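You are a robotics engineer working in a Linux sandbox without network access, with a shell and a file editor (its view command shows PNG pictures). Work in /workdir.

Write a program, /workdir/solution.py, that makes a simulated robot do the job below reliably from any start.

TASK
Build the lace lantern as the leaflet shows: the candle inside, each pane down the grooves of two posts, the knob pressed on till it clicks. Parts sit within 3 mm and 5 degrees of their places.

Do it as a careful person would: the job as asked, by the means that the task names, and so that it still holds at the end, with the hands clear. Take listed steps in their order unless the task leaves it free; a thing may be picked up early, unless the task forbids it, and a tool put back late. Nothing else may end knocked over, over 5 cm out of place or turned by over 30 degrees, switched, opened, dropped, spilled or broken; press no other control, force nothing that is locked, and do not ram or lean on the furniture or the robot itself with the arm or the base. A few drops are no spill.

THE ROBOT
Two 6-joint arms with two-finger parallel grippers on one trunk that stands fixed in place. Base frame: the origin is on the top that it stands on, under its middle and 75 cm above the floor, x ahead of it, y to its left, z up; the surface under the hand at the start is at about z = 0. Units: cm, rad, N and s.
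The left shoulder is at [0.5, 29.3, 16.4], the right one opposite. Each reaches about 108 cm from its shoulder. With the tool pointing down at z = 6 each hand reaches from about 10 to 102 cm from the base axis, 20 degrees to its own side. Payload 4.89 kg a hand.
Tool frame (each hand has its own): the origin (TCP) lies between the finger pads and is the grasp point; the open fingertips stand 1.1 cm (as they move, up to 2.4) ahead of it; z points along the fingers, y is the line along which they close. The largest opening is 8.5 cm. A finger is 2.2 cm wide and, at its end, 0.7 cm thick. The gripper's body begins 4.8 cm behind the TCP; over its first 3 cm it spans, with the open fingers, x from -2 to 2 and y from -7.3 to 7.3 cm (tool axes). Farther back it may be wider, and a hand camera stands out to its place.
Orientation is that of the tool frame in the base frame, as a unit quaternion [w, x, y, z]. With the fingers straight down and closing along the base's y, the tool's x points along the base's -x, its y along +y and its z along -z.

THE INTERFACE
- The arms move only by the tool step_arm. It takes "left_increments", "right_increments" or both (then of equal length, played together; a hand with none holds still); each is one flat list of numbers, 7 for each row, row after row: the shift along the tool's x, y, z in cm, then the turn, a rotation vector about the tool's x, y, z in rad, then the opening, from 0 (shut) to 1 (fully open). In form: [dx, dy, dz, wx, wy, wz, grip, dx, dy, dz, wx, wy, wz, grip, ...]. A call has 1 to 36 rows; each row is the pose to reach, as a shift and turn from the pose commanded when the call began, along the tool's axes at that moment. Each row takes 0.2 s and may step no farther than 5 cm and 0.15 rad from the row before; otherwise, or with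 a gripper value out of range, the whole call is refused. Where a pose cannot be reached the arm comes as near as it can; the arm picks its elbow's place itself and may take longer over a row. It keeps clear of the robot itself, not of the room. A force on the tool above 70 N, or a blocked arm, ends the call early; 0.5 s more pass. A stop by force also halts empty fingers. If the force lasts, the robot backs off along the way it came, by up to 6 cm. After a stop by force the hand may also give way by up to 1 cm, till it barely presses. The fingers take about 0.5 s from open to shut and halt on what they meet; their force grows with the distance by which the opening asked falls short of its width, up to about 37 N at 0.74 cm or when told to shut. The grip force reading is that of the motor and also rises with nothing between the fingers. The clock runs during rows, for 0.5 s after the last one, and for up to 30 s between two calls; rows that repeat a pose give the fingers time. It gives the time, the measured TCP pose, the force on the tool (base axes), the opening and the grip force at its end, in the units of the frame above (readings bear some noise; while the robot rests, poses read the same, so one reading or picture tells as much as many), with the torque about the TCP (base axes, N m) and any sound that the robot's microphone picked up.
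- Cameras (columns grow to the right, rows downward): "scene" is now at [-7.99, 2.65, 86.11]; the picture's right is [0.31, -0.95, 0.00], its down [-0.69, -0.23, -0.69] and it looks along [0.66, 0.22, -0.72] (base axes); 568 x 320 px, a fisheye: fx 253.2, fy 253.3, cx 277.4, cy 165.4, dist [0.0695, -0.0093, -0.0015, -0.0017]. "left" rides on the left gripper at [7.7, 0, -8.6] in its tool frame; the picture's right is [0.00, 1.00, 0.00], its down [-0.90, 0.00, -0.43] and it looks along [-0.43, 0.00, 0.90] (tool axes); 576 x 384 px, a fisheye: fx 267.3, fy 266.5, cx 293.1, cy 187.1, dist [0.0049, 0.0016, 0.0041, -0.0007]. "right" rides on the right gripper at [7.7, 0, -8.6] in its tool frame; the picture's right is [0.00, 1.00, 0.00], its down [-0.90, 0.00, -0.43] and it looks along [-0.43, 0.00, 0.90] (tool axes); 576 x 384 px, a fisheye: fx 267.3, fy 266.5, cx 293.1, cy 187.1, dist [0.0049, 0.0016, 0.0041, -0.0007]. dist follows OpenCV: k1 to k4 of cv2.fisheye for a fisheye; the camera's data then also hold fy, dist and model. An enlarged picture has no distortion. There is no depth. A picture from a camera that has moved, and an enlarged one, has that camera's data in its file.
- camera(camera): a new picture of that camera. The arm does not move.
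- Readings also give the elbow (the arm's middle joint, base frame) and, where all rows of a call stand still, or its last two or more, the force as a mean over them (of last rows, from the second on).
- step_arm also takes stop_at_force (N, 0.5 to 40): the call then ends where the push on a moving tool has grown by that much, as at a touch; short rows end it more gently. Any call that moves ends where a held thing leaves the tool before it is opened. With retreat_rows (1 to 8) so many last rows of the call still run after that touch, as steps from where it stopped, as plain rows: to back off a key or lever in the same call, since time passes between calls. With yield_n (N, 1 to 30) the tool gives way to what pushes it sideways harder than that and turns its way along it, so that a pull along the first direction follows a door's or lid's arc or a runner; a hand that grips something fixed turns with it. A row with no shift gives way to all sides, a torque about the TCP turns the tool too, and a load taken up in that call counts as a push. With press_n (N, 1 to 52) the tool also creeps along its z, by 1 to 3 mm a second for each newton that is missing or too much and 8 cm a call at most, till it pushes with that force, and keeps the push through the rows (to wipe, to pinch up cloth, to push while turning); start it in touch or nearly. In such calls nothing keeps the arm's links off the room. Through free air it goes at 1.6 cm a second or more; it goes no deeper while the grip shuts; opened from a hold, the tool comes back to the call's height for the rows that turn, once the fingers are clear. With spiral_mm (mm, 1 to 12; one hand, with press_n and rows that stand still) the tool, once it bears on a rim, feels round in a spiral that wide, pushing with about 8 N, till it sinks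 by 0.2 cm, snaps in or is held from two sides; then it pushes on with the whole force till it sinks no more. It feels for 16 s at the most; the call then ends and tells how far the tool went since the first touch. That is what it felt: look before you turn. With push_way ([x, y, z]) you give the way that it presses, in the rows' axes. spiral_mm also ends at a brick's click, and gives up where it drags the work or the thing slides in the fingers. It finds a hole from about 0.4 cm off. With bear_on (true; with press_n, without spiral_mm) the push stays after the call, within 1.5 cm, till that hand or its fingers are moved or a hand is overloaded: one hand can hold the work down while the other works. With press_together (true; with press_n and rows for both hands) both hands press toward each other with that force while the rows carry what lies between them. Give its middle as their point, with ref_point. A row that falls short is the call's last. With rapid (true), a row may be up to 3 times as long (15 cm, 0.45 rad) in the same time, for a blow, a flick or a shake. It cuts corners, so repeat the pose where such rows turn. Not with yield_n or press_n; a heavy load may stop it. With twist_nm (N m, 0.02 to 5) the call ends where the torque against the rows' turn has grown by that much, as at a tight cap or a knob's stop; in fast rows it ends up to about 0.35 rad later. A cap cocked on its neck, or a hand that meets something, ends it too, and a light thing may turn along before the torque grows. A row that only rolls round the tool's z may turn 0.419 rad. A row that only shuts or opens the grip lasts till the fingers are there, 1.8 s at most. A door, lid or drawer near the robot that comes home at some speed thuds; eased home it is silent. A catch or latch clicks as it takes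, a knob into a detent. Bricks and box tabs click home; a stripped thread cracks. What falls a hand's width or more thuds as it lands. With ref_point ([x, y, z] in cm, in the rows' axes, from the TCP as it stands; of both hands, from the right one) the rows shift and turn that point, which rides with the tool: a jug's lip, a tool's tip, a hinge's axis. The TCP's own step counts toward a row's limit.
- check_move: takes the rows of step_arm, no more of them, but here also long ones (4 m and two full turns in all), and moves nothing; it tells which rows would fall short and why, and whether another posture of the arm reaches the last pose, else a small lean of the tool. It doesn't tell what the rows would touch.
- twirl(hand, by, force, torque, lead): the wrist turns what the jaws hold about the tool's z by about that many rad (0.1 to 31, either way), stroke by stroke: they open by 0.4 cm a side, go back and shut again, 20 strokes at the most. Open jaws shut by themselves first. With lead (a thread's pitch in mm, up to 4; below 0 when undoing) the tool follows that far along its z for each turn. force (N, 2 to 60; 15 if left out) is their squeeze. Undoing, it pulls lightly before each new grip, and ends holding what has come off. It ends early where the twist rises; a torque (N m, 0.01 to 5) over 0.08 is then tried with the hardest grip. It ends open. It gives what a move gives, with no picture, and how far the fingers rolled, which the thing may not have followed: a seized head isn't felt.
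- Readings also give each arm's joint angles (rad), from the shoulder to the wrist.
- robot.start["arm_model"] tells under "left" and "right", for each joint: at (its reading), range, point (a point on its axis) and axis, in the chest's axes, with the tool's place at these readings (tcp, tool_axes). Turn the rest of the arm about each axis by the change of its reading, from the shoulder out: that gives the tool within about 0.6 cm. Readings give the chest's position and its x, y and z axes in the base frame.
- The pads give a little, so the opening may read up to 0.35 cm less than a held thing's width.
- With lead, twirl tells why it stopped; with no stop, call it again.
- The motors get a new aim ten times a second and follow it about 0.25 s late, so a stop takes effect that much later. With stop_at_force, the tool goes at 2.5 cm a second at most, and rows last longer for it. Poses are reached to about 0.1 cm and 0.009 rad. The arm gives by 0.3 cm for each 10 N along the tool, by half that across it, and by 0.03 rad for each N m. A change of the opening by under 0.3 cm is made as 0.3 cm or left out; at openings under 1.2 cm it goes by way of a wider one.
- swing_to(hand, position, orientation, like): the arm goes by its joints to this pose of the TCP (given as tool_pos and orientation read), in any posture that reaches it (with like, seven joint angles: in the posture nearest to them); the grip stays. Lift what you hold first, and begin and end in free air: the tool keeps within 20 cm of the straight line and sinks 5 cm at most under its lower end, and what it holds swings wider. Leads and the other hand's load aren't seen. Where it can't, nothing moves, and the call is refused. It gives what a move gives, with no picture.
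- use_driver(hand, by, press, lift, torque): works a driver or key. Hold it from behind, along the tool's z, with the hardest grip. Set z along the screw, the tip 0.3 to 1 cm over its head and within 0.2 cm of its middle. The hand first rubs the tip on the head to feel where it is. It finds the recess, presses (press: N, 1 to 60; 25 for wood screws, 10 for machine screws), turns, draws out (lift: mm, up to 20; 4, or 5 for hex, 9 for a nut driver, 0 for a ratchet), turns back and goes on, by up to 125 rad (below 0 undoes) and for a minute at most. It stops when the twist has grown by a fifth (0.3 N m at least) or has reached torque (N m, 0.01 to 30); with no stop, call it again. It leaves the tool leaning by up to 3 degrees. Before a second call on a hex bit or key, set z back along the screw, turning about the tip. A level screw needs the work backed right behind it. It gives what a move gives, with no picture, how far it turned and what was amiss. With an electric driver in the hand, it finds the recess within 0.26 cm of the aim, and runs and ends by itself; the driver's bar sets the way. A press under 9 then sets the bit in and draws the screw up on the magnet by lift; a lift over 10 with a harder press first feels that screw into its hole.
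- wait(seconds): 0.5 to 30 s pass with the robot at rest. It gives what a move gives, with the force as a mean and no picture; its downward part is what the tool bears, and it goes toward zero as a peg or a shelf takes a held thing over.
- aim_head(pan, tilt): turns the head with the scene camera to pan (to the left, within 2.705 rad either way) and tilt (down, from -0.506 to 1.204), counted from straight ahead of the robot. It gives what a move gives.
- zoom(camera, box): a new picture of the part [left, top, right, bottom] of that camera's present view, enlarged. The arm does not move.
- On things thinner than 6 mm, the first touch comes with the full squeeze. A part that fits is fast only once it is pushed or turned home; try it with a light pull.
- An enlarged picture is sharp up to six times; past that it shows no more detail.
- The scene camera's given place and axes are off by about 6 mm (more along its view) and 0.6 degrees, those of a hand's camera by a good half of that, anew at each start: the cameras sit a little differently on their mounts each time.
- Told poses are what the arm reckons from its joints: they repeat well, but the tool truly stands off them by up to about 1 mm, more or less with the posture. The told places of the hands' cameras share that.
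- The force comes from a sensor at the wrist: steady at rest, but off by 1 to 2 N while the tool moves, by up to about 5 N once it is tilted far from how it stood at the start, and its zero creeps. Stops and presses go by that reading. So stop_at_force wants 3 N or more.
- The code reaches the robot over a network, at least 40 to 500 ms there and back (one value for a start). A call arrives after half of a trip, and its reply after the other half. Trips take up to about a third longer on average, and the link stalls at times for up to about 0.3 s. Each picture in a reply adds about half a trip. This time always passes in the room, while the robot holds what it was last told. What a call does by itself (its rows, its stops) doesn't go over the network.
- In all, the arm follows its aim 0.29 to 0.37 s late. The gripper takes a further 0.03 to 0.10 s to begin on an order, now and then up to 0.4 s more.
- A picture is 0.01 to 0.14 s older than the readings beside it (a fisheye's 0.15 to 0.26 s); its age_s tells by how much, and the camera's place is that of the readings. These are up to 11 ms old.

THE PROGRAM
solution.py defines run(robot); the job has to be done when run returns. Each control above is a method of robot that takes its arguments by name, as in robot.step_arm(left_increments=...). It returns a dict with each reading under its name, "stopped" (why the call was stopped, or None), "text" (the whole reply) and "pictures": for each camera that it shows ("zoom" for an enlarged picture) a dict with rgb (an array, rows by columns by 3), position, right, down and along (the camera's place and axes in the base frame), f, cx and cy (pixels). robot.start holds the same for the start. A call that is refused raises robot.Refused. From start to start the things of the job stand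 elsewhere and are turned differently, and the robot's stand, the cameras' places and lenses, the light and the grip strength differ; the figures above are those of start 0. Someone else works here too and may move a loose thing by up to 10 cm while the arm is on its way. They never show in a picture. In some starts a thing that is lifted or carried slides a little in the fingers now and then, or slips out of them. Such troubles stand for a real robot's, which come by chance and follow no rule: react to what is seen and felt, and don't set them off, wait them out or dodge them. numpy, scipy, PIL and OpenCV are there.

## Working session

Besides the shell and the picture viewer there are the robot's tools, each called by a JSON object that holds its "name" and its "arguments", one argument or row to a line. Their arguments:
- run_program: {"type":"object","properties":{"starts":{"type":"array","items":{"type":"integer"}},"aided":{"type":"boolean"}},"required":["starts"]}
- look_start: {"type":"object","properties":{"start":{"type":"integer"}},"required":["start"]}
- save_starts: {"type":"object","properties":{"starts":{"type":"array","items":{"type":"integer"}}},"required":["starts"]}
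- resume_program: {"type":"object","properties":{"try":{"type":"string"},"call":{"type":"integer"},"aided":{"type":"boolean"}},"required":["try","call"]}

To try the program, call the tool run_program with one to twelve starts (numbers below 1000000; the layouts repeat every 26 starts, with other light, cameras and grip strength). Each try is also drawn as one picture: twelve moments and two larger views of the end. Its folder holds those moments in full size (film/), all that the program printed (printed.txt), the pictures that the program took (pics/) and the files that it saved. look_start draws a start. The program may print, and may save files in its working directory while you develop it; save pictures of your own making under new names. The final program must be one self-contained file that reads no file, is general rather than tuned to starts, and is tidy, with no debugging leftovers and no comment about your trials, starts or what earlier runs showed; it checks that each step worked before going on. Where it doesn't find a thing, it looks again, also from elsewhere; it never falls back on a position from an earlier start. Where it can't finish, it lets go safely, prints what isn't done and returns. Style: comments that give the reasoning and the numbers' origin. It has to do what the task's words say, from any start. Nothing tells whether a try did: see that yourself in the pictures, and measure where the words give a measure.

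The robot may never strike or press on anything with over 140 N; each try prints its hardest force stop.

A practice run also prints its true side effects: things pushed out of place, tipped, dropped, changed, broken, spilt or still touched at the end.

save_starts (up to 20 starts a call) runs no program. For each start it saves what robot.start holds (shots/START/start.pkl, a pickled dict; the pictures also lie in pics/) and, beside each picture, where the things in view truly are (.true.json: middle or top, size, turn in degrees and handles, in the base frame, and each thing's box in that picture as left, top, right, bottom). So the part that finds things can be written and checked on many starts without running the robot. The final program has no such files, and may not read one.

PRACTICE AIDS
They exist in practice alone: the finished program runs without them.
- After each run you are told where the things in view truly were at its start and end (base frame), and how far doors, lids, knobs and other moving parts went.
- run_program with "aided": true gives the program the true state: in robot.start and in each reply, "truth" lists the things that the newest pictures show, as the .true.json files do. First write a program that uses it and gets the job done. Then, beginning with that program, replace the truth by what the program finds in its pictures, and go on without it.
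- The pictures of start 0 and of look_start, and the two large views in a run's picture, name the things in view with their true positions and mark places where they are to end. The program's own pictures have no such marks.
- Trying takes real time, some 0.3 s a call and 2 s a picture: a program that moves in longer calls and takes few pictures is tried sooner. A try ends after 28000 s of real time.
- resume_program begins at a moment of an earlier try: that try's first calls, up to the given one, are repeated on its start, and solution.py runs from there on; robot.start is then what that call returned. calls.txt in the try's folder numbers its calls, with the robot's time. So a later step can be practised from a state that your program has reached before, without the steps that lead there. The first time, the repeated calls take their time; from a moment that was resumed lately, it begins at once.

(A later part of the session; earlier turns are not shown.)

{"name": "run_program", "arguments": {
  "starts": [6,15,25,29,31,33,34,35,36,37,38,40]
}}

```text
start 6: the program ran to its end; ended at 223 s after 195 calls; force stops 0; side effects: ln roof is still touched; picture: runs/025_start6/film.png
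truly, at the start (base frame, cm): lantern base middle [17.1, -19.0, 1.1], turned -3.0 degrees; candle cup middle [9.3, 3.8, 0.9], turned 158.0 degrees; flameless candle middle [45.8, 26.7, 3.2], turned 77.0 degrees; corner post middle [23.4, 4.3, 8.0], turned -67.0 degrees; lace pane middle [31.5, -34.3, 6.6], turned -46.0 degrees; corner post middle [28.9, 6.7, 8.0], turned 23.0 degrees; lace pane middle [34.7, -31.1, 6.6], turned -46.0 degrees; corner post middle [25.7, -1.2, 8.0], turned -67.0 degrees; lace pane middle [38.0, -28.0, 6.6], turned -46.0 degrees; corner post middle [31.3, 1.2, 8.0], turned -157.0 degrees; lace pane middle [41.2, -24.9, 6.6], turned -46.0 degrees; top frame middle [39.5, 9.6, 0.6], turned -75.0 degrees; lantern roof middle [30.1, -59.0, 3.5], turned -42.0 degrees; roof knob middle [33.9, -46.0, 1.6], turned 24.0 degrees; leaflet middle [61.5, -9.4, 13.3], turned -87.0 degrees; post board middle [27.3, 2.7, 1.1], turned -67.0 degrees
truly, at the end (base frame, cm): lantern base middle [17.1, -19.0, 1.1], turned -3.0 degrees; candle cup middle [13.5, 12.5, 0.9], turned 124.0 degrees; flameless candle middle [45.8, 26.7, 3.2], turned 77.0 degrees; corner post middle [23.4, 4.3, 8.0], turned -67.0 degrees; lace pane middle [31.5, -34.3, 6.6], turned -46.0 degrees; corner post middle [28.9, 6.7, 8.0], turned 23.0 degrees; lace pane middle [34.7, -31.1, 6.6], turned -46.0 degrees; corner post middle [25.7, -1.2, 8.0], turned -67.0 degrees; lace pane middle [38.0, -28.0, 6.6], turned -46.0 degrees; corner post middle [31.3, 1.2, 8.0], turned -157.0 degrees; lace pane middle [41.2, -24.9, 6.6], turned -46.0 degrees; top frame middle [39.5, 9.6, 0.6], turned -75.0 degrees; lantern roof middle [-10.8, -11.5, 45.1], turned -117.0 degrees; roof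 knob middle [33.9, -46.0, 1.6], turned 24.0 degrees; ribbon dispenser middle [15.3, 81.4, 2.9], turned -79.0 degrees; wooden rod middle [26.7, 83.6, 2.8], turned -169.0 degrees
Trying again: the cup left the fingers.
Trying again: the roof left the fingers.
Stopped: can't find the roof again.
Not built in: cup, candle, post, pane, frame, roof, knob.
END real 257 cpu 39 pics 85

start 15: the program ran to its end; ended at 476 s after 327 calls; force stops 0; side effects: none; picture: runs/025_start15/film.png
truly, at the start (base frame, cm): lantern base middle [16.1, -13.9, 1.1], turned -41.0 degrees; candle cup middle [14.5, 2.7, 0.9], turned -80.0 degrees; flameless candle middle [38.3, 38.5, 3.2], turned -74.0 degrees; corner post middle [17.5, 16.6, 8.0], turned -63.0 degrees; lace pane middle [30.6, -26.6, 6.6], turned -84.0 degrees; corner post middle [22.9, 19.4, 8.0], turned 27.0 degrees; lace pane middle [35.0, -26.2, 6.6], turned -84.0 degrees; corner post middle [20.3, 11.3, 8.0], turned -63.0 degrees; lace pane middle [39.5, -25.7, 6.6], turned -84.0 degrees; corner post middle [25.6, 14.0, 8.0], turned -153.0 degrees; lace pane middle [44.0, -25.3, 6.6], turned -84.0 degrees; top frame middle [38.2, 16.6, 0.6], turned -79.0 degrees; lantern roof middle [59.9, -40.3, 3.5], turned -47.0 degrees; roof knob middle [16.6, -38.3, 1.6], turned 9.0 degrees; leaflet middle [60.2, -0.8, 13.3], turned -81.0 degrees; pane rack middle [37.3, -26.0, 1.5], turned -84.0 degrees
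truly, at the end (base frame, cm): lantern base middle [16.1, -13.9, 1.1], turned -41.0 degrees; flameless candle middle [16.1, -13.9, 5.6], turned -144.0 degrees; corner post middle [8.8, -14.5, 8.0], turned -41.0 degrees; lace pane middle [20.1, -17.4, 8.2], turned -131.0 degrees; corner post middle [15.6, -6.6, 8.0], turned -131.0 degrees; lace pane middle [12.3, -10.6, 8.2], turned -131.0 degrees; top frame middle [16.1, -13.9, 14.8], turned -131.0 degrees; lantern roof middle [59.7, -38.8, 3.5], turned -33.0 degrees; roof knob middle [16.6, -38.3, 1.6], turned 9.0 degrees
Trying again: the roof left the fingers.
Stopped: can't find the roof again.
Not built in: roof, knob.
END real 378 cpu 42 pics 103

start 25: the program ran to its end; ended at 639 s after 408 calls; force stops 0; side effects: none; picture: runs/025_start25/film.png
truly, at the start (base frame, cm): lantern base middle [23.4, -4.2, 1.1], turned -79.0 degrees; candle cup middle [-8.2, 20.3, 0.9], turned -53.0 degrees; flameless candle middle [16.5, 37.4, 3.2], turned -68.0 degrees; corner post middle [11.3, 20.2, 8.0], turned -90.0 degrees; lace pane middle [7.5, -12.3, 6.6], turned -108.0 degrees; corner post middle [17.3, 20.1, 8.0], turned 0.0 degrees; lace pane middle [11.6, -13.7, 6.6], turned -108.0 degrees; corner post middle [11.3, 14.2, 8.0], turned -90.0 degrees; lace pane middle [14.4, -18.8, 6.6], turned -108.0 degrees; corner post middle [17.3, 14.1, 8.0], turned 180.0 degrees; lace pane middle [19.0, -19.4, 6.6], turned -108.0 degrees; top frame middle [31.1, 16.6, 0.6], turned -79.0 degrees; lantern roof middle [33.4, -37.7, 3.5], turned 100.0 degrees; roof knob middle [42.4, -23.6, 1.6], turned 64.0 degrees; leaflet middle [54.1, 0.5, 13.3], turned -80.0 degrees
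truly, at the end (base frame, cm): lantern base middle [23.5, -4.2, 1.1], turned -79.0 degrees; candle cup middle [23.5, -4.2, 2.5], turned -12.0 degrees; flameless candle middle [23.6, -4.2, 5.6], turned -56.0 degrees; corner post middle [17.4, -0.1, 8.0], turned -79.0 degrees; lace pane middle [24.5, -9.3, 8.2], turned -169.0 degrees; corner post middle [19.4, -10.3, 8.0], turned 11.0 degrees; lace pane middle [18.4, -5.2, 8.2], turned -79.0 degrees; corner post middle [29.6, -8.3, 8.0], turned 101.0 degrees; lace pane middle [22.5, 1.0, 8.2], turned 11.0 degrees; corner post middle [27.6, 1.9, 8.0], turned -170.0 degrees; lace pane middle [28.6, -3.3, 8.2], turned -79.0 degrees; top frame middle [23.5, -4.2, 14.8], turned -79.0 degrees; lantern roof middle [23.5, -4.1, 18.1], turned -169.0 degrees; roof knob middle [23.5, -4.1, 22.2], turned 105.0 degrees; pane rack middle [12.1, -16.7, 1.5], turned -108.0 degrees; leaflet middle [54.1, 0.5, 13.3], turned -80.0 degrees
Trying again: the right arm stopped short (None).
Trying again: the pane rack isn't where it was.
Trying again: the pane rack isn't where it was.
Trying again: the pane has turned in the fingers.
The lantern is built, and the knob has clicked.
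END real 549 cpu 62 pics 136

start 29: the program ran to its end; ended at 457 s after 318 calls; force stops 0; side effects: none; picture: runs/025_start29/film.png
truly, at the start (base frame, cm): lantern base middle [7.7, -15.7, 1.1], turned 48.0 degrees; candle cup middle [0.8, 23.6, 0.9], turned -62.0 degrees; flameless candle middle [21.6, -3.6, 3.2], turned -98.0 degrees; corner post middle [13.4, 14.6, 8.0], turned -77.0 degrees; lace pane middle [22.7, -29.8, 6.6], turned -70.0 degrees; corner post middle [19.2, 15.9, 8.0], turned 13.0 degrees; lace pane middle [26.9, -28.3, 6.6], turned -70.0 degrees; corner post middle [14.7, 8.7, 8.0], turned -77.0 degrees; lace pane middle [31.2, -26.7, 6.6], turned -70.0 degrees; corner post middle [20.6, 10.1, 8.0], turned -167.0 degrees; lace pane middle [35.4, -25.1, 6.6], turned -70.0 degrees; top frame middle [30.7, 17.3, 0.6], turned -85.0 degrees; lantern roof middle [35.7, -47.0, 3.5], turned 88.0 degrees; roof knob middle [38.6, -18.6, 1.6], turned -121.0 degrees; leaflet middle [54.1, 3.3, 13.3], turned -78.0 degrees; pane rack middle [29.1, -27.5, 1.5], turned -70.0 degrees
truly, at the end (base frame, cm): lantern base middle [7.7, -15.7, 1.1], turned 48.0 degrees; candle cup middle [7.7, -15.7, 2.5], turned -15.0 degrees; flameless candle middle [7.6, -15.7, 5.6], turned -110.0 degrees; corner post middle [0.3, -16.1, 8.0], turned -42.0 degrees; lace pane middle [4.2, -19.6, 8.2], turned 137.0 degrees; corner post middle [8.0, -23.1, 8.0], turned 47.0 degrees; lace pane middle [11.5, -19.3, 8.2], turned -132.0 degrees; corner post middle [7.3, -8.4, 8.0], turned -132.0 degrees; lace pane middle [11.2, -11.9, 8.2], turned -42.0 degrees; corner post middle [15.0, -15.4, 8.0], turned 138.0 degrees; lace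 pane middle [3.8, -12.3, 8.2], turned -133.0 degrees; top frame middle [7.6, -15.8, 14.8], turned -132.0 degrees; lantern roof middle [7.6, -15.8, 18.1], turned -132.0 degrees; roof knob middle [7.6, -15.8, 22.2], turned -163.0 degrees
Trying again: the roof isn't where it was.
The lantern is built, and the knob has clicked.
END real 374 cpu 35 pics 91

start 31: the program ran to its end; ended at 497 s after 301 calls; force stops 0; side effects: none; picture: runs/025_start31/film.png
truly, at the start (base frame, cm): lantern base middle [34.1, -14.8, 1.1], turned -79.0 degrees; candle cup middle [11.5, 19.9, 0.9], turned 119.0 degrees; flameless candle middle [13.9, -7.1, 3.2], turned 17.0 degrees; corner post middle [22.3, 5.6, 8.0], turned -76.0 degrees; lace pane middle [32.6, -40.1, 6.6], turned -66.0 degrees; corner post middle [28.1, 7.0, 8.0], turned 14.0 degrees; lace pane middle [36.7, -38.2, 6.6], turned -66.0 degrees; corner post middle [23.7, -0.2, 8.0], turned -76.0 degrees; lace pane middle [40.8, -36.4, 6.6], turned -66.0 degrees; corner post middle [29.6, 1.2, 8.0], turned -166.0 degrees; lace pane middle [44.9, -34.5, 6.6], turned -66.0 degrees; top frame middle [41.7, 6.0, 0.6], turned -79.0 degrees; lantern roof middle [55.2, -49.9, 3.5], turned 58.0 degrees; roof knob middle [38.5, -52.0, 1.6], turned -124.0 degrees; leaflet middle [62.0, -9.5, 13.3], turned -77.0 degrees; pane rack middle [38.8, -37.3, 1.5], turned -66.0 degrees
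truly, at the end (base frame, cm): lantern base middle [34.1, -14.8, 1.1], turned -79.0 degrees; candle cup middle [34.0, -14.8, 2.5], turned 70.0 degrees; flameless candle middle [34.0, -14.8, 5.6], turned -3.0 degrees; corner post middle [40.2, -18.9, 8.0], turned 101.0 degrees; lace pane middle [29.0, -15.8, 8.2], turned -79.0 degrees; corner post middle [29.9, -20.9, 8.0], turned 11.0 degrees; lace pane middle [39.1, -13.8, 8.2], turned -79.0 degrees; corner post middle [28.0, -10.7, 8.0], turned -79.0 degrees; lace pane middle [35.0, -19.9, 8.2], turned 11.0 degrees; corner post middle [38.2, -8.7, 8.0], turned -169.0 degrees; lace pane middle [33.1, -9.7, 8.2], turned 11.0 degrees; top frame middle [34.0, -14.7, 14.8], turned -79.0 degrees; lantern roof middle [34.1, -14.8, 18.1], turned 101.0 degrees; roof knob middle [34.1, -14.8, 22.2], turned -53.0 degrees; leaflet middle [62.0, -9.5, 13.3], turned -77.0 degrees; post board middle [25.9, 3.4, 1.1], turned -76.0 degrees
The lantern is built, and the knob has clicked.
END real 394 cpu 34 pics 88

start 33: the program ran to its end; ended at 448 s after 307 calls; force stops 0; side effects: none; picture: runs/025_start33/film.png
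truly, at the start (base frame, cm): lantern base middle [30.5, -4.2, 1.1], turned -79.0 degrees; candle cup middle [16.8, 29.5, 0.9], turned 104.0 degrees; flameless candle middle [13.3, -10.3, 3.2], turned 18.0 degrees; corner post middle [18.9, 16.1, 8.0], turned -59.0 degrees; lace pane middle [27.7, -25.4, 6.6], turned -76.0 degrees; corner post middle [24.1, 19.2, 8.0], turned 31.0 degrees; lace pane middle [32.1, -24.3, 6.6], turned -76.0 degrees; corner post middle [22.0, 11.0, 8.0], turned -59.0 degrees; lace pane middle [36.5, -23.2, 6.6], turned -76.0 degrees; corner post middle [27.2, 14.1, 8.0], turned -149.0 degrees; lace pane middle [40.8, -22.1, 6.6], turned -76.0 degrees; top frame middle [36.5, 30.2, 0.6], turned -110.0 degrees; lantern roof middle [39.3, -44.1, 3.5], turned -144.0 degrees; roof knob middle [8.9, -22.4, 1.6], turned -167.0 degrees; leaflet middle [59.9, 0.8, 13.3], turned -74.0 degrees; pane rack middle [34.3, -23.8, 1.5], turned -76.0 degrees
truly, at the end (base frame, cm): lantern base middle [30.5, -4.2, 1.1], turned -79.0 degrees; candle cup middle [30.5, -4.2, 2.5], turned 86.0 degrees; flameless candle middle [30.6, -4.1, 5.6], turned -1.0 degrees; corner post middle [36.6, -8.3, 8.0], turned 101.0 degrees; lace pane middle [31.5, -9.3, 8.2], turned -169.0 degrees; corner post middle [26.4, -10.3, 8.0], turned 11.0 degrees; lace pane middle [29.6, 0.9, 8.2], turned 11.0 degrees; corner post middle [24.4, -0.1, 8.0], turned -79.0 degrees; lace pane middle [25.5, -5.2, 8.2], turned -79.0 degrees; corner post middle [34.7, 1.9, 8.0], turned -169.0 degrees; lace pane middle [35.7, -3.2, 8.2], turned -79.0 degrees; top frame middle [30.5, -4.1, 14.8], turned -169.0 degrees; lantern roof middle [30.5, -4.1, 18.1], turned -79.0 degrees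; roof knob middle [30.5, -4.1, 22.2], turned 174.0 degrees; leaflet middle [59.9, 0.8, 13.3], turned -74.0 degrees; post board middle [23.3, 15.2, 1.1], turned -58.0 degrees
Trying again: the left arm has no clear way.
Trying again: the left arm has no clear way.
The lantern is built, and the knob has clicked.
END real 353 cpu 36 pics 85

start 34: the program ran to its end; ended at 516 s after 310 calls; force stops 0; side effects: none; picture: runs/025_start34/film.png
truly, at the start (base frame, cm): lantern base middle [19.6, -19.0, 1.1], turned 117.0 degrees; candle cup middle [26.4, 21.0, 0.9], turned 163.0 degrees; flameless candle middle [12.2, 9.7, 3.2], turned 70.0 degrees; corner post middle [25.0, 3.5, 8.0], turned -77.0 degrees; lace pane middle [29.2, -31.5, 6.6], turned -89.0 degrees; corner post middle [30.8, 4.8, 8.0], turned 13.0 degrees; lace pane middle [33.7, -31.4, 6.6], turned -89.0 degrees; corner post middle [26.3, -2.4, 8.0], turned -77.0 degrees; lace pane middle [38.2, -31.3, 6.6], turned -89.0 degrees; corner post middle [32.1, -1.1, 8.0], turned -167.0 degrees; lace pane middle [42.7, -31.3, 6.6], turned -89.0 degrees; top frame middle [41.7, 6.0, 0.6], turned -79.0 degrees; lantern roof middle [42.5, -52.4, 3.5], turned -82.0 degrees; roof knob middle [27.6, -41.9, 1.6], turned -76.0 degrees; pane rack middle [35.9, -31.4, 1.5], turned -89.0 degrees; post board middle [28.6, 1.2, 1.1], turned -77.0 degrees
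truly, at the end (base frame, cm): lantern base middle [19.6, -19.0, 1.1], turned 117.0 degrees; candle cup middle [19.5, -19.0, 2.5], turned 131.0 degrees; flameless candle middle [19.5, -19.1, 5.6], turned 68.0 degrees; corner post middle [26.6, -21.3, 8.0], turned 118.0 degrees; lace pane middle [24.2, -16.7, 8.2], turned -63.0 degrees; corner post middle [17.3, -26.0, 8.0], turned 28.0 degrees; lace pane middle [15.0, -21.4, 8.2], turned -63.0 degrees; corner post middle [12.5, -16.8, 8.0], turned -63.0 degrees; lace pane middle [17.2, -14.3, 8.2], turned -153.0 degrees; corner post middle [21.8, -12.0, 8.0], turned -153.0 degrees; lace pane middle [21.9, -23.6, 8.2], turned -153.0 degrees; top frame middle [19.6, -19.0, 14.8], turned -153.0 degrees; lantern roof middle [19.6, -19.1, 18.1], turned -63.0 degrees; roof knob middle [19.6, -19.1, 22.2], turned -79.0 degrees; pane rack middle [35.9, -31.4, 1.5], turned -89.0 degrees; post board middle [28.6, 1.2, 1.1], turned -78.0 degrees
The lantern is built, and the knob has clicked.
END real 372 cpu 32 pics 93

start 35: the program ran to its end; ended at 542 s after 323 calls; force stops 0; side effects: none; picture: runs/025_start35/film.png
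truly, at the start (base frame, cm): lantern base middle [30.5, -11.3, 1.1], turned -79.0 degrees; candle cup middle [25.9, 33.9, 0.9], turned -158.0 degrees; flameless candle middle [7.9, 27.5, 3.2], turned -157.0 degrees; corner post middle [15.1, 9.2, 8.0], turned -81.0 degrees; lace pane middle [24.0, -37.5, 6.6], turned -57.0 degrees; corner post middle [21.0, 10.1, 8.0], turned 9.0 degrees; lace pane middle [27.8, -35.1, 6.6], turned -57.0 degrees; corner post middle [16.0, 3.3, 8.0], turned -81.0 degrees; lace pane middle [31.5, -32.6, 6.6], turned -57.0 degrees; corner post middle [21.9, 4.2, 8.0], turned -171.0 degrees; lace pane middle [35.3, -30.2, 6.6], turned -57.0 degrees; top frame middle [39.4, 21.7, 0.6], turned 31.0 degrees; lantern roof middle [43.6, -42.5, 3.5], turned 70.0 degrees; roof knob middle [19.7, -48.0, 1.6], turned -13.0 degrees; leaflet middle [53.5, -8.8, 13.3], turned -88.0 degrees; pane rack middle [29.6, -33.9, 1.5], turned -57.0 degrees
truly, at the end (base frame, cm): lantern base middle [30.5, -11.3, 1.1], turned -79.0 degrees; candle cup middle [30.5, -11.3, 2.5], turned 153.0 degrees; corner post middle [36.6, -15.4, 8.0], turned 101.0 degrees; lace pane middle [25.4, -12.4, 8.2], turned 101.0 degrees; corner post middle [26.4, -17.4, 8.0], turned 11.0 degrees; lace pane middle [35.6, -10.3, 8.2], turned -79.0 degrees; corner post middle [24.4, -7.2, 8.0], turned -79.0 degrees; lace pane middle [31.5, -16.4, 8.2], turned 12.0 degrees; corner post middle [34.6, -5.2, 8.0], turned -170.0 degrees; lace pane middle [29.4, -6.2, 8.2], turned 11.0 degrees; top frame middle [30.5, -11.3, 14.8], turned 11.0 degrees; lantern roof middle [30.5, -11.3, 18.1], turned 101.0 degrees; roof knob middle [30.5, -11.3, 22.2], turned 90.0 degrees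; leaflet middle [53.5, -8.8, 13.3], turned -88.0 degrees; post board middle [18.4, 6.7, 1.1], turned -82.0 degrees
Trying again: the left arm has no clear way.
The lantern is built, and the knob has clicked.
END real 406 cpu 36 pics 87

start 36: the program ran to its end; ended at 466 s after 301 calls; force stops 0; side effects: none; picture: runs/025_start36/film.png
truly, at the start (base frame, cm): lantern base middle [30.5, -4.2, 1.1], turned -79.0 degrees; candle cup middle [19.0, 28.9, 0.9], turned -175.0 degrees; flameless candle middle [41.5, 34.0, 3.2], turned 111.0 degrees; corner post middle [12.2, 13.3, 8.0], turned -46.0 degrees; lace pane middle [17.1, -24.5, 6.6], turned -60.0 degrees; corner post middle [16.5, 17.5, 8.0], turned 44.0 degrees; lace pane middle [21.0, -22.3, 6.6], turned -60.0 degrees; corner post middle [16.4, 9.0, 8.0], turned -46.0 degrees; lace pane middle [24.9, -20.0, 6.6], turned -60.0 degrees; corner post middle [20.7, 13.2, 8.0], turned -136.0 degrees; lace pane middle [28.8, -17.7, 6.6], turned -60.0 degrees; top frame middle [38.2, 16.6, 0.6], turned -79.0 degrees; lantern roof middle [37.3, -42.4, 3.5], turned 120.0 degrees; roof knob middle [43.5, -22.1, 1.6], turned 140.0 degrees; leaflet middle [59.0, 4.8, 13.3], turned -84.0 degrees
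truly, at the end (base frame, cm): lantern base middle [30.5, -4.2, 1.1], turned -79.0 degrees; candle cup middle [30.5, -4.2, 2.5], turned -134.0 degrees; flameless candle middle [30.4, -4.2, 5.6], turned 92.0 degrees; lace pane middle [25.4, -5.2, 8.2], turned -79.0 degrees; corner post middle [26.4, -10.3, 8.0], turned 11.0 degrees; lace pane middle [35.6, -3.3, 8.2], turned -79.0 degrees; corner post middle [24.4, -0.1, 8.0], turned -79.0 degrees; lace pane middle [31.5, -9.4, 8.2], turned 11.0 degrees; corner post middle [34.6, 1.9, 8.0], turned -168.0 degrees; lace pane middle [29.6, 0.8, 8.2], turned 11.0 degrees; top frame middle [30.6, -4.3, 14.8], turned -79.0 degrees; lantern roof middle [30.6, -4.3, 18.1], turned -169.0 degrees; roof knob middle [30.6, -4.3, 22.2], turned -179.0 degrees; pane rack middle [23.0, -21.2, 1.5], turned -60.0 degrees; leaflet middle [59.0, 4.8, 13.3], turned -84.0 degrees; post board middle [16.5, 13.2, 1.1], turned -46.0 degrees
The lantern is built, and the knob has clicked.
END real 363 cpu 37 pics 82

start 37: the program ran to its end; ended at 468 s after 314 calls; force stops 0; side effects: none; picture: runs/025_start37/film.png
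truly, at the start (base frame, cm): lantern base middle [27.0, -7.8, 1.1], turned -79.0 degrees; candle cup middle [17.9, 34.8, 0.9], turned -159.0 degrees; flameless candle middle [43.3, 29.6, 3.2], turned -10.0 degrees; corner post middle [14.8, 16.6, 8.0], turned -90.0 degrees; lace pane middle [14.8, -24.7, 6.6], turned -102.0 degrees; corner post middle [20.8, 16.6, 8.0], turned 0.0 degrees; lace pane middle [19.2, -25.7, 6.6], turned -102.0 degrees; corner post middle [14.8, 10.6, 8.0], turned -90.0 degrees; lace pane middle [23.6, -26.7, 6.6], turned -102.0 degrees; corner post middle [20.8, 10.6, 8.0], turned 180.0 degrees; lace pane middle [28.0, -27.7, 6.6], turned -102.0 degrees; top frame middle [34.6, 13.1, 0.6], turned -79.0 degrees; lantern roof middle [38.7, -34.5, 3.5], turned -138.0 degrees; roof knob middle [25.6, -38.7, 1.6], turned 76.0 degrees; leaflet middle [57.1, -1.6, 13.3], turned -77.0 degrees; pane rack middle [21.2, -26.1, 1.5], turned -102.0 degrees
truly, at the end (base frame, cm): lantern base middle [27.0, -7.8, 1.1], turned -79.0 degrees; candle cup middle [26.9, -7.8, 2.5], turned -177.0 degrees; corner post middle [33.1, -11.9, 8.0], turned 101.0 degrees; lace pane middle [32.1, -6.8, 8.2], turned -79.0 degrees; corner post middle [22.9, -13.9, 8.0], turned 12.0 degrees; lace pane middle [21.9, -8.8, 8.2], turned -79.0 degrees; corner post middle [20.9, -3.7, 8.0], turned -79.0 degrees; lace pane middle [28.0, -12.8, 8.2], turned -169.0 degrees; corner post middle [31.1, -1.7, 8.0], turned -169.0 degrees; lace pane middle [26.1, -2.7, 8.2], turned -169.0 degrees; top frame middle [27.1, -7.8, 14.8], turned -79.0 degrees; lantern roof middle [27.0, -7.8, 18.1], turned -79.0 degrees; roof knob middle [27.0, -7.8, 22.2], turned 87.0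 degrees; leaflet middle [57.1, -1.6, 13.3], turned -77.0 degrees; pane rack middle [21.3, -26.2, 1.5], turned -103.0 degrees; post board middle [17.8, 13.6, 1.1], turned -90.0 degrees
Trying again: the candle isn't where it was.
The lantern is built, and the knob has clicked.
END real 362 cpu 37 pics 89

start 38: the program ran to its end; ended at 568 s after 397 calls; force stops 1, the hardest at 82 N; side effects: none; picture: runs/025_start38/film.png
truly, at the start (base frame, cm): lantern base middle [13.7, -10.7, 1.1], turned 41.0 degrees; candle cup middle [29.9, 30.0, 0.9], turned -146.0 degrees; flameless candle middle [7.1, 24.0, 3.2], turned -151.0 degrees; corner post middle [17.3, 10.4, 8.0], turned -68.0 degrees; lace pane middle [30.7, -28.7, 6.6], turned -42.0 degrees; corner post middle [22.9, 12.7, 8.0], turned 22.0 degrees; lace pane middle [33.7, -25.4, 6.6], turned -42.0 degrees; corner post middle [19.6, 4.9, 8.0], turned -68.0 degrees; lace pane middle [36.7, -22.0, 6.6], turned -42.0 degrees; corner post middle [25.1, 7.1, 8.0], turned -158.0 degrees; lace pane middle [39.7, -18.7, 6.6], turned -42.0 degrees; top frame middle [38.5, 2.0, 0.6], turned -77.0 degrees; lantern roof middle [41.4, -43.9, 3.5], turned -80.0 degrees; roof knob middle [49.6, -32.4, 1.6], turned -95.0 degrees; leaflet middle [60.3, -4.8, 13.3], turned -78.0 degrees; pane rack middle [35.2, -23.7, 1.5], turned -42.0 degrees
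truly, at the end (base frame, cm): lantern base middle [13.7, -10.7, 1.1], turned 41.0 degrees; candle cup middle [13.7, -10.7, 2.5], turned 135.0 degrees; flameless candle middle [13.6, -10.6, 5.6], turned 161.0 degrees; corner post middle [21.0, -11.2, 8.0], turned 132.0 degrees; lace pane middle [9.8, -14.1, 8.2], turned 131.0 degrees; corner post middle [13.2, -18.0, 8.0], turned 41.0 degrees; lace pane middle [17.1, -14.6, 8.2], turned 41.0 degrees; corner post middle [6.3, -10.2, 8.0], turned -48.0 degrees; lace pane middle [10.2, -6.8, 8.2], turned 42.0 degrees; corner post middle [14.1, -3.3, 8.0], turned -139.0 degrees; lace pane middle [17.6, -7.3, 8.2], turned -48.0 degrees; top frame middle [13.6, -10.6, 14.8], turned -48.0 degrees; lantern roof middle [13.7, -10.6, 18.1], turned 42.0 degrees; roof knob middle [13.7, -10.6, 22.2], turned -23.0 degrees; post board middle [21.2, 8.8, 1.1], turned -68.0 degrees
Trying again: the right arm stopped short (stopped in row 5 (right hand): the force on the tool passed its limit at 82 N (the readings are from after the stop); the commanded pose is now the measured one).
Trying again: the base isn't where it was.
Trying again: the pane isn't where it was.
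Trying again: the roof isn't where it was.
The lantern is built, and the knob has clicked.
END real 505 cpu 49 pics 148

start 40: the program ran to its end; ended at 605 s after 354 calls; force stops 0; side effects: none; picture: runs/025_start40/film.png
truly, at the start (base frame, cm): lantern base middle [30.5, -11.3, 1.1], turned -79.0 degrees; candle cup middle [34.1, 30.9, 0.9], turned 179.0 degrees; flameless candle middle [9.2, 15.6, 3.2], turned 80.0 degrees; corner post middle [14.8, 8.4, 8.0], turned -83.0 degrees; lace pane middle [32.9, -26.6, 6.6], turned -95.0 degrees; corner post middle [20.8, 9.2, 8.0], turned 7.0 degrees; lace pane middle [37.4, -26.9, 6.6], turned -95.0 degrees; corner post middle [15.6, 2.5, 8.0], turned -83.0 degrees; lace pane middle [41.9, -27.3, 6.6], turned -95.0 degrees; corner post middle [21.5, 3.3, 8.0], turned -173.0 degrees; lace pane middle [46.4, -27.6, 6.6], turned -95.0 degrees; top frame middle [38.2, 9.6, 0.6], turned -79.0 degrees; lantern roof middle [44.6, -47.1, 3.5], turned -134.0 degrees; roof knob middle [25.5, -35.4, 1.6], turned -151.0 degrees; leaflet middle [59.7, -1.7, 13.3], turned -73.0 degrees; pane rack middle [39.7, -27.1, 1.5], turned -95.0 degrees
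truly, at the end (base frame, cm): lantern base middle [30.5, -11.3, 1.1], turned -79.0 degrees; flameless candle middle [30.5, -11.3, 5.6], turned 31.0 degrees; corner post middle [36.6, -15.4, 8.0], turned 101.0 degrees; lace pane middle [31.5, -16.4, 8.2], turned 11.0 degrees; corner post middle [26.4, -17.4, 8.0], turned 11.0 degrees; lace pane middle [29.5, -6.2, 8.2], turned 11.0 degrees; corner post middle [24.4, -7.2, 8.0], turned -79.0 degrees; lace pane middle [35.7, -10.2, 8.2], turned -79.0 degrees; corner post middle [34.6, -5.2, 8.0], turned -168.0 degrees; lace pane middle [25.4, -12.2, 8.2], turned -79.0 degrees; top frame middle [38.2, 9.5, 0.6], turned -79.0 degrees; lantern roof middle [44.6, -47.1, 3.5], turned -134.0 degrees; roof knob middle [25.5, -35.4, 1.6], turned -151.0 degrees; leaflet middle [42.6, 90.9, 13.3], turned -79.0 degrees
Trying again: the cup doesn't go home.
Trying again: the base isn't where it was.
Trying again: the post board isn't where it was.
Trying again: the frame left the fingers.
Stopped: can't find the frame again.
Not built in: frame, roof, knob.
END real 441 cpu 41 pics 106
```

```bash
cd /workdir/runs; grep -v "faces\|STATE" 025_start6/log.txt | cut -c1-230 | sed -n '14,90p'
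```

```text
   1.9 c17   anding#11 p16 candlex1 fit 0.71 col 0.87 d [-0.13 -0.19 -0.03] [0. 0. 0.] -> [46.87 26.31 -0.03 yaw 0.0 tilt 0.0]
   1.9 c18   anding#12 p17 knobx1 fit 0.54 col 0.86 d [-0.59 -0.53 -0.  ] [0. 0. 0.] -> [34.41 -46.53 -0.00 yaw 0.0 tilt 0.0]
   8.5 c20 scan left missing ['roof', 'cup']
   8.5 c22   anding#13 p19 roofx1 fit 0.24 col 0.56 d [-1.22 -0.54  0.  ] [  0.   0. -48.] -> [-6.06 -39.31 0.00 yaw 11.0 tilt 0.0]
   8.5 c23   anding#14 p20 roofx1 fit 0.25 col 0.36 d [1.66 2.01 0.01] [ 0.  0. 73.] -> [44.90 70.20 0.01 yaw 11.1 tilt 0.0]
   8.5 c24   anding#15 p21 roofx1 fit 0.65 col 0.92 d [-1.45  0.78  0.14] [   0.    0. -124.] -> [30.03 -58.74 0.14 yaw 47.9 tilt 0.0]
   8.5 c25   anding#16 p22 roofx1 fit 0.64 col 0.92 d [-0.    0.    0.14] [ 0.  0. -0.] -> [30.03 -58.74 0.14 yaw 47.9 tilt 0.0]
  15.1 c27 scan right missing ['cup']
  15.1 c29   anding#17 p24 cupx1 fit 0.71 col 0.94 d [-0.73  0.11  0.07] [0. 0. 0.] -> [9.27 4.11 0.07 yaw 0.0 tilt 0.0]
  15.1 c29 fetch cup right [9.98 4.51 2.89 yaw 30.0 tilt 28.6]
  23.8 c34   anding#18 p25 cupx1 fit 0.70 col 0.94 d [ 0.03 -0.16  0.09] [0. 0. 0.] -> [9.31 3.94 0.09 yaw 0.0 tilt 0.0]
  25.7 c37   anding#19 p26 cupx1 fit 0.72 col 0.94 d [-0.01 -0.06  0.08] [0. 0. 0.] -> [9.30 3.89 0.08 yaw 0.0 tilt 0.0]
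  32.1 c41   STOP stopped in row 5 (right hand): the held thing left the tool; the commanded pose is now the measured one
  32.1 c41 Trying again: the cup left the fingers.
  36.8 c47    seek cup guesses 36 close 1 fit 0.00 [10.19 3.76 1.52 yaw -89.2 tilt 55.5] False
  39.5 c51    seek cup guesses 36 close 2 fit 0.64 [7.87 4.59 10.56 yaw -29.0 tilt 73.9] [9.35 3.84 0.37 yaw 58.6 tilt 0.8]
  39.5 c51   sought#20
  39.5 c51   sought#21
  39.5 c51 fetch cup left [10.06 4.23 2.89 yaw 28.6 tilt 28.6]
  45.8 c54   anding#22 p31 cupx1 fit 0.68 col 0.94 d [ 0.01 -0.01  0.07] [ 0.  0. -0.] -> [9.37 3.85 0.07 yaw 58.6 tilt 0.0]
  47.9 c57   anding#23 p32 cupx1 fit 0.69 col 0.94 d [0.03 0.05 0.09] [-0.  0. -0.] -> [9.34 3.90 0.09 yaw 58.6 tilt 0.0]
  54.5 c61 deliver cup left to None width 4.72 [14.31 12.48 2.89 yaw -1.4 tilt 28.6]
  56.7 c64   e_held#24 p33 cupx1 fit 0.70 col 0.12 d [-0.02 -0.02 -0.07] [ 3. -2. -2.] -> [13.46 12.50 4.50 yaw 28.7 tilt 0.2]
  58.6 c66   e_held#25 p34 cupx1 fit 0.68 col 0.13 d [ 0.01  0.01 -0.01] [ 0.  1. -0.] -> [13.49 12.47 1.51 yaw 28.7 tilt 0.1]
  62.0 c68    touched cup proud 0.06 aside (0, 0) force [-1.8  0.1  0.2]
  64.8 c71   locate#26 p35 cupx1 fit 0.75 col 0.13 d [-0.03  0.02  0.06] [5. 4. 0.] -> [13.47 12.52 0.06 yaw 28.6 tilt 0.4]
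  64.8 c71    confirm cup fit 0.75 True
  64.8 c71 fetch roof right [30.03 -58.74 6.60 yaw -132.1 tilt 0.0]
  74.8 c76   anding#27 p36 roofx1 fit 0.78 col 0.95 d [-0.12 -0.25  0.03] [ 0.  0. -1.] -> [30.13 -59.00 0.03 yaw 47.8 tilt 0.0]
  77.4 c79   anding#28 p37 roofx1 fit 0.74 col 0.94 d [ 0.01 -0.04  0.07] [0. 0. 1.] -> [30.17 -59.01 0.07 yaw 47.8 tilt 0.0]
  83.8 c83   STOP stopped in row 5 (right hand): the held thing left the tool; the commanded pose is now the measured one
  83.8 c83 Trying again: the roof left the fingers.
  88.7 c89    seek roof guesses 36 close 1 fit 0.00 [33.92 -47.95 4.18 yaw 159.5 tilt 71.0] False
  95.2 c93    seek roof guesses 36 close 1 fit 0.00 [22.88 -51.40 9.50 yaw 59.1 tilt 50.8] False
 103.1 c99    seek roof guesses 36 close 1 fit 0.00 [24.57 -52.92 1.33 yaw 43.9 tilt 25.1] False
 110.7 c105    seek roof guesses 36 close 1 fit 0.00 [24.29 -54.36 24.95 yaw 55.6 tilt 13.0] False
 114.4 c109    seek roof guesses 36 close 1 fit 0.00 [46.89 -45.14 6.02 yaw 95.8 tilt 86.2] False
 117.9 c113    seek roof guesses 36 close 1 fit 0.00 [32.58 -41.73 24.43 yaw -146.4 tilt 56.8] False
 125.3 c119    seek roof guesses 36 close 1 fit 0.00 [33.93 -40.94 18.34 yaw 92.4 tilt 87.2] False
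 134.0 c125    seek roof guesses 36 close 2 fit 0.08 [51.12 -59.56 12.07 yaw 170.7 tilt 48.1] [51.97 -57.55 6.85 yaw 12.8 tilt 23.4]
 138.6 c129    seek roof guesses 36 close 1 fit 0.00 [60.77 -43.13 6.96 yaw 50.4 tilt 89.6] False
 142.3 c133    seek roof guesses 36 close 2 fit 0.09 [58.65 -41.50 21.15 yaw -154.1 tilt 13.8] [58.86 -40.29 16.23 yaw -99.3 tilt 18.2]
 147.4 c137    seek roof guesses 36 close 1 fit 0.00 [69.07 -34.30 5.42 yaw 100.6 tilt 86.5] False
 151.3 c141    seek roof guesses 36 close 1 fit 0.00 [-5.87 -27.42 6.44 yaw -102.3 tilt 81.5] False
 151.3 c141   sought#29
 151.3 c141   sought#30
 156.0 c145    seek roof guesses 36 close 1 fit 0.00 [17.99 -54.10 24.01 yaw 14.6 tilt 35.5] False
 158.7 c149    seek roof guesses 36 close 2 fit 0.09 [17.11 -53.81 22.77 yaw -118.0 tilt 42.2] [24.80 -66.20 15.65 yaw -136.1 tilt 60.6]
 164.2 c153    seek roof guesses 36 close 1 fit 0.00 [76.25 9.72 13.16 yaw -39.7 tilt 81.3] False
 170.3 c157    seek roof guesses 36 close 1 fit 0.00 [69.70 36.83 11.97 yaw 100.2 tilt 61.2] False
 175.4 c161    seek roof guesses 36 close 1 fit 0.00 [42.36 17.47 8.10 yaw 164.3 tilt 78.8] False
 179.2 c165    seek roof guesses 36 close 0 fit 0.00 [40.79 -23.33 11.16 yaw -77.2 tilt 81.5] False
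 184.0 c169    seek roof guesses 36 close 0 fit 0.00 [-26.02 -35.97 14.35 yaw -159.1 tilt 61.4] False
 189.3 c173    seek roof guesses 36 close 0 fit 0.00 [-31.31 -31.79 4.15 yaw -87.4 tilt 72.0] False
 195.2 c177    seek roof guesses 36 close 1 fit 0.00 [-12.64 -11.84 2.53 yaw 149.8 tilt 46.7] False
 203.3 c183    seek roof guesses 33 close 0 fit 0.00 [-8.76 18.17 6.18 yaw -99.0 tilt 53.8] False
 209.8 c187    seek roof guesses 36 close 0 fit 0.00 [-4.66 -2.96 5.24 yaw 5.2 tilt 43.4] False
 220.2 c193    seek roof guesses 36 close 0 fit 0.00 [29.27 2.17 5.91 yaw -127.4 tilt 86.2] False
 220.2 c193   sought#31
 220.2 c193   sought#32
 220.2 c193 Stopped: can't find the roof again.
 222.6 c195 Not built in: cup, candle, post, pane, frame, roof, knob.
 222.6 c195 END real 257 cpu 39 pics 85
```

```bash
cd /workdir/runs; tail -32 025_start15/log.txt | cut -c1-230; echo; tail -30 025_start40/log.txt | cut -c1-230
```

```text
 374.7 c252 deliver frame left to base width 2.59 [20.08 -17.44 16.68 yaw 49.2 tilt 0.0]
 379.7 c255   e_held#96 p76 framex1 fit 0.64 col 0.92 d [-0.02  0.03  0.87] [-16.  -8.   3.] -> [15.98 -14.02 18.55 yaw -40.9 tilt 1.1]
 379.7 c255   low_up#97 p76 basex11 fit 0.57 col 0.07 d [-0.01  0.05  0.  ] [0. 0. 2.] -> [16.10 -14.02 0.00 yaw 49.3 tilt 0.0]
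 382.1 c257   e_held#98 p77 framex1 fit 0.67 col 0.92 d [ 0.02  0.01 -0.01] [-7.  3. -3.] -> [16.03 -13.99 16.43 yaw -40.7 tilt 0.9]
 382.1 c257   low_up#99 p77 basex11 fit 0.53 col 0.16 d [ 0.02 -0.03  0.  ] [0. 0. 1.] -> [16.14 -14.02 0.00 yaw 49.4 tilt 0.0]
 387.1 c259    touched frame proud 0.02 aside (0, 0) force [ 0.  -0.4  0.1]
 389.9 c262   locate#100 p78 basex12 fit 0.58 col 0.27 d [-0.02  0.06  0.  ] [ 0.  0. -3.] -> [16.08 -14.01 0.00 yaw 49.2 tilt 0.0]
 389.9 c262   locate#101 p78 framex1 fit 0.74 col 0.92 d [ 0.   -0.    0.04] [-1. -4.  0.] -> [16.08 -14.01 14.24 yaw -40.8 tilt 0.2]
 389.9 c262    confirm frame fit 0.74 True
 389.9 c262 STATE roof
 389.9 c262 fetch roof left [59.93 -39.54 6.70 yaw 133.8 tilt 28.6]
 394.3 c265   anding#102 p79 roofx1 fit 0.77 col 0.95 d [-0.45  0.24  0.06] [ 0.  0. -7.] -> [59.96 -40.23 0.06 yaw 43.4 tilt 0.0]
 396.4 c268   anding#103 p80 roofx1 fit 0.78 col 0.95 d [-0.04  0.02  0.03] [0. 0. 1.] -> [59.92 -40.25 0.03 yaw 43.4 tilt 0.0]
 403.6 c272 deliver roof left to base width 2.55 [16.58 -13.43 21.20 yaw 49.2 tilt 28.6]
 405.4 c274   STOP stopped in row 4 (left hand): the held thing left the tool; the commanded pose is now the measured one
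 405.4 c274 Trying again: the roof left the fingers.
 411.1 c280    seek roof guesses 36 close 1 fit 0.00 [49.30 -44.87 23.83 yaw 165.6 tilt 30.6] False
 419.8 c286    seek roof guesses 36 close 1 fit 0.00 [-5.48 -55.80 13.06 yaw -95.3 tilt 88.8] False
 424.1 c290    seek roof guesses 36 close 1 fit 0.00 [76.27 16.35 6.62 yaw -43.5 tilt 82.4] False
 427.9 c294    seek roof guesses 1 close 0 fit 0.00 [48.54 44.81 23.31 yaw -124.3 tilt 78.5] False
 434.7 c298    seek roof guesses 36 close 1 fit 0.00 [62.22 31.33 14.90 yaw 121.1 tilt 71.8] False
 439.9 c302    seek roof guesses 36 close 2 fit 0.07 [60.67 25.26 20.82 yaw -162.1 tilt 88.9] [61.89 31.70 12.68 yaw -64.3 tilt 65.9]
 446.0 c306    seek roof guesses 15 close 3 fit 0.03 [59.13 29.17 5.55 yaw -167.8 tilt 58.4] [59.52 24.80 5.65 yaw 22.7 tilt 85.5]
 452.9 c310    seek roof guesses 36 close 4 fit 0.05 [69.09 38.20 7.68 yaw -51.5 tilt 35.0] [70.24 39.44 4.18 yaw 65.9 tilt 77.2]
 457.8 c314    seek roof guesses 36 close 1 fit 0.00 [61.93 57.20 9.51 yaw 67.0 tilt 82.8] False
 467.7 c321    seek roof guesses 34 close 0 fit 0.00 [68.19 4.00 5.44 yaw -41.7 tilt 70.3] False
 472.8 c325    seek roof guesses 36 close 0 fit 0.00 [48.38 16.62 19.02 yaw 28.1 tilt 85.3] False
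 472.8 c325   sought#104
 472.8 c325   sought#105
 472.8 c325 Stopped: can't find the roof again.
 475.9 c327 Not built in: roof, knob.
 475.9 c327 END real 378 cpu 42 pics 103

 457.1 c271   locate#116 p84 basex10 fit 0.63 col 0.28 d [0.02 0.03 0.  ] [0. 0. 0.] -> [30.53 -11.24 0.00 yaw 11.1 tilt 0.0]
 457.1 c271   locate#117 p84 panex1 fit 0.81 col 0.83 d [ 0.   -0.02  0.03] [ 3.  3. -3.] -> [29.51 -6.13 2.23 yaw -169.1 tilt 0.2]
 457.1 c271    confirm pane fit 0.81 True
 457.1 c271 STATE pane
 457.1 c271 fetch pane right [32.82 -26.64 11.10 yaw 85.5 tilt 0.4]
 462.6 c274   anding#118 p85 pane rackx2 fit 0.77 col 0.89 d [ 0.04 -0.   -0.09] [ 0.  0. -1.] -> [39.55 -27.08 -0.09 yaw 85.5 tilt 0.0]
 465.8 c277   stored#119 p86 panex1 fit 0.78 col 0.89 d [ 0.23 -0.01  0.06] [-1. -2.  2.] -> [32.81 -26.56 0.63 yaw 85.5 tilt 0.2]
 474.7 c281 deliver pane right to base width 0.3 [31.53 -16.34 12.68 yaw -168.9 tilt 0.0]
 480.4 c284   e_held#120 p87 panex1 fit 0.73 col 0.89 d [-0.11  0.04  0.28] [0. 2. 1.] -> [31.62 -16.24 18.59 yaw -168.8 tilt 0.0]
 480.4 c284   low_up#121 p87 basex10 fit 0.65 col 0.64 d [-0.01  0.02  0.  ] [ 0.  0. -1.] -> [30.52 -11.22 0.00 yaw 11.1 tilt 0.0]
 484.1 c286   e_held#122 p88 panex1 fit 0.73 col 0.89 d [ 0.03 -0.01  0.01] [0. 3. 0.] -> [31.52 -16.36 15.90 yaw -168.8 tilt 0.0]
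 484.1 c286   low_up#123 p88 basex10 fit 0.65 col 0.63 d [-0.01 -0.03  0.  ] [ 0.  0. -0.] -> [30.51 -11.25 0.00 yaw 11.0 tilt 0.0]
 499.6 c290    touched pane proud -0.24 aside (0, 0) force [-0.5  0.6  0.7]
 503.6 c293   locate#124 p89 basex11 fit 0.61 col 0.54 d [ 0.01 -0.    0.  ] [0. 0. 2.] -> [30.53 -11.25 0.00 yaw 11.1 tilt 0.0]
 503.6 c293   locate#125 p89 panex1 fit 0.83 col 0.83 d [ 0.   -0.    0.04] [1. 3. 2.] -> [31.52 -16.36 2.24 yaw -168.7 tilt 0.2]
 503.6 c293    confirm pane fit 0.83 True
 503.6 c293 STATE frame
 503.6 c293 fetch frame right [39.13 4.63 2.48 yaw -168.9 tilt 0.0]
 509.0 c296   anding#126 p90 framex1 fit 0.80 col 0.94 d [-0.12 -0.03  0.02] [0. 0. 0.] -> [38.18 9.61 0.02 yaw 101.1 tilt 0.0]
 512.0 c299   anding#127 p91 framex1 fit 0.78 col 0.92 d [-0.    0.01  0.06] [ 0.  0. -1.] -> [38.17 9.61 0.06 yaw 101.1 tilt 0.0]
 519.7 c303   STOP stopped in row 5 (right hand): the held thing left the tool; the commanded pose is now the measured one
 519.7 c303 Trying again: the frame left the fingers.
 530.5 c312    seek frame guesses 8 close 1 fit 0.00 [38.40 10.11 0.84 yaw 103.1 tilt 10.1] False
 558.4 c326    seek frame guesses 8 close 2 fit 0.16 [37.15 9.66 0.73 yaw 102.7 tilt 5.6] [36.89 9.76 1.01 yaw -171.1 tilt 8.5]
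 563.8 c330    seek frame guesses 4 close 1 fit 0.00 [61.12 18.19 6.77 yaw -21.2 tilt 65.6] False
 601.7 c352   sought#128
 601.7 c352   sought#129
 601.7 c352 Stopped: can't find the frame again.
 605.0 c354 Not built in: frame, roof, knob.
 605.0 c354 END real 441 cpu 41 pics 106
```

```bash
cd /workdir/runs; sed -n '36,44p;78,90p' 025_start6/calls.txt | cut -c1-400; ls 025_start6 | head -30; ls 025_start6/film
```

```text
36 25.7 s step_arm
37 25.8 s zoom
38 26.9 s step_arm
39 28.8 s step_arm
40 30.5 s step_arm
41 32.1 s step_arm
42 32.2 s check_move
43 33.6 s step_arm
44 34.0 s check_move
78 77.4 s step_arm
79 77.5 s zoom
80 78.7 s step_arm
81 80.7 s step_arm
82 82.4 s step_arm
83 83.8 s step_arm
84 83.9 s check_move
85 85.5 s step_arm
86 85.8 s check_move
87 88.7 s step_arm
88 88.8 s camera
89 89.1 s zoom
90 89.5 s check_move
L001.jpg
L002.jpg
L003.jpg
L004.jpg
L005.jpg
L006.jpg
L007.jpg
L008.jpg
L009.jpg
L010.jpg
L011.jpg
L012.jpg
L013.jpg
L014.jpg
L015.jpg
L016.jpg
L017.jpg
L018.jpg
L019.jpg
L020.jpg
L021.jpg
L022.jpg
L023.jpg
L024.jpg
L025.jpg
L026.jpg
L027.jpg
L028.jpg
L029.jpg
L030.jpg
00_0s.png
01_15s.png
02_32s.png
03_46s.png
04_62s.png
05_81s.png
06_101s.png
07_124s.png
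08_147s.png
09_164s.png
10_195s.png
11_223s.png
```

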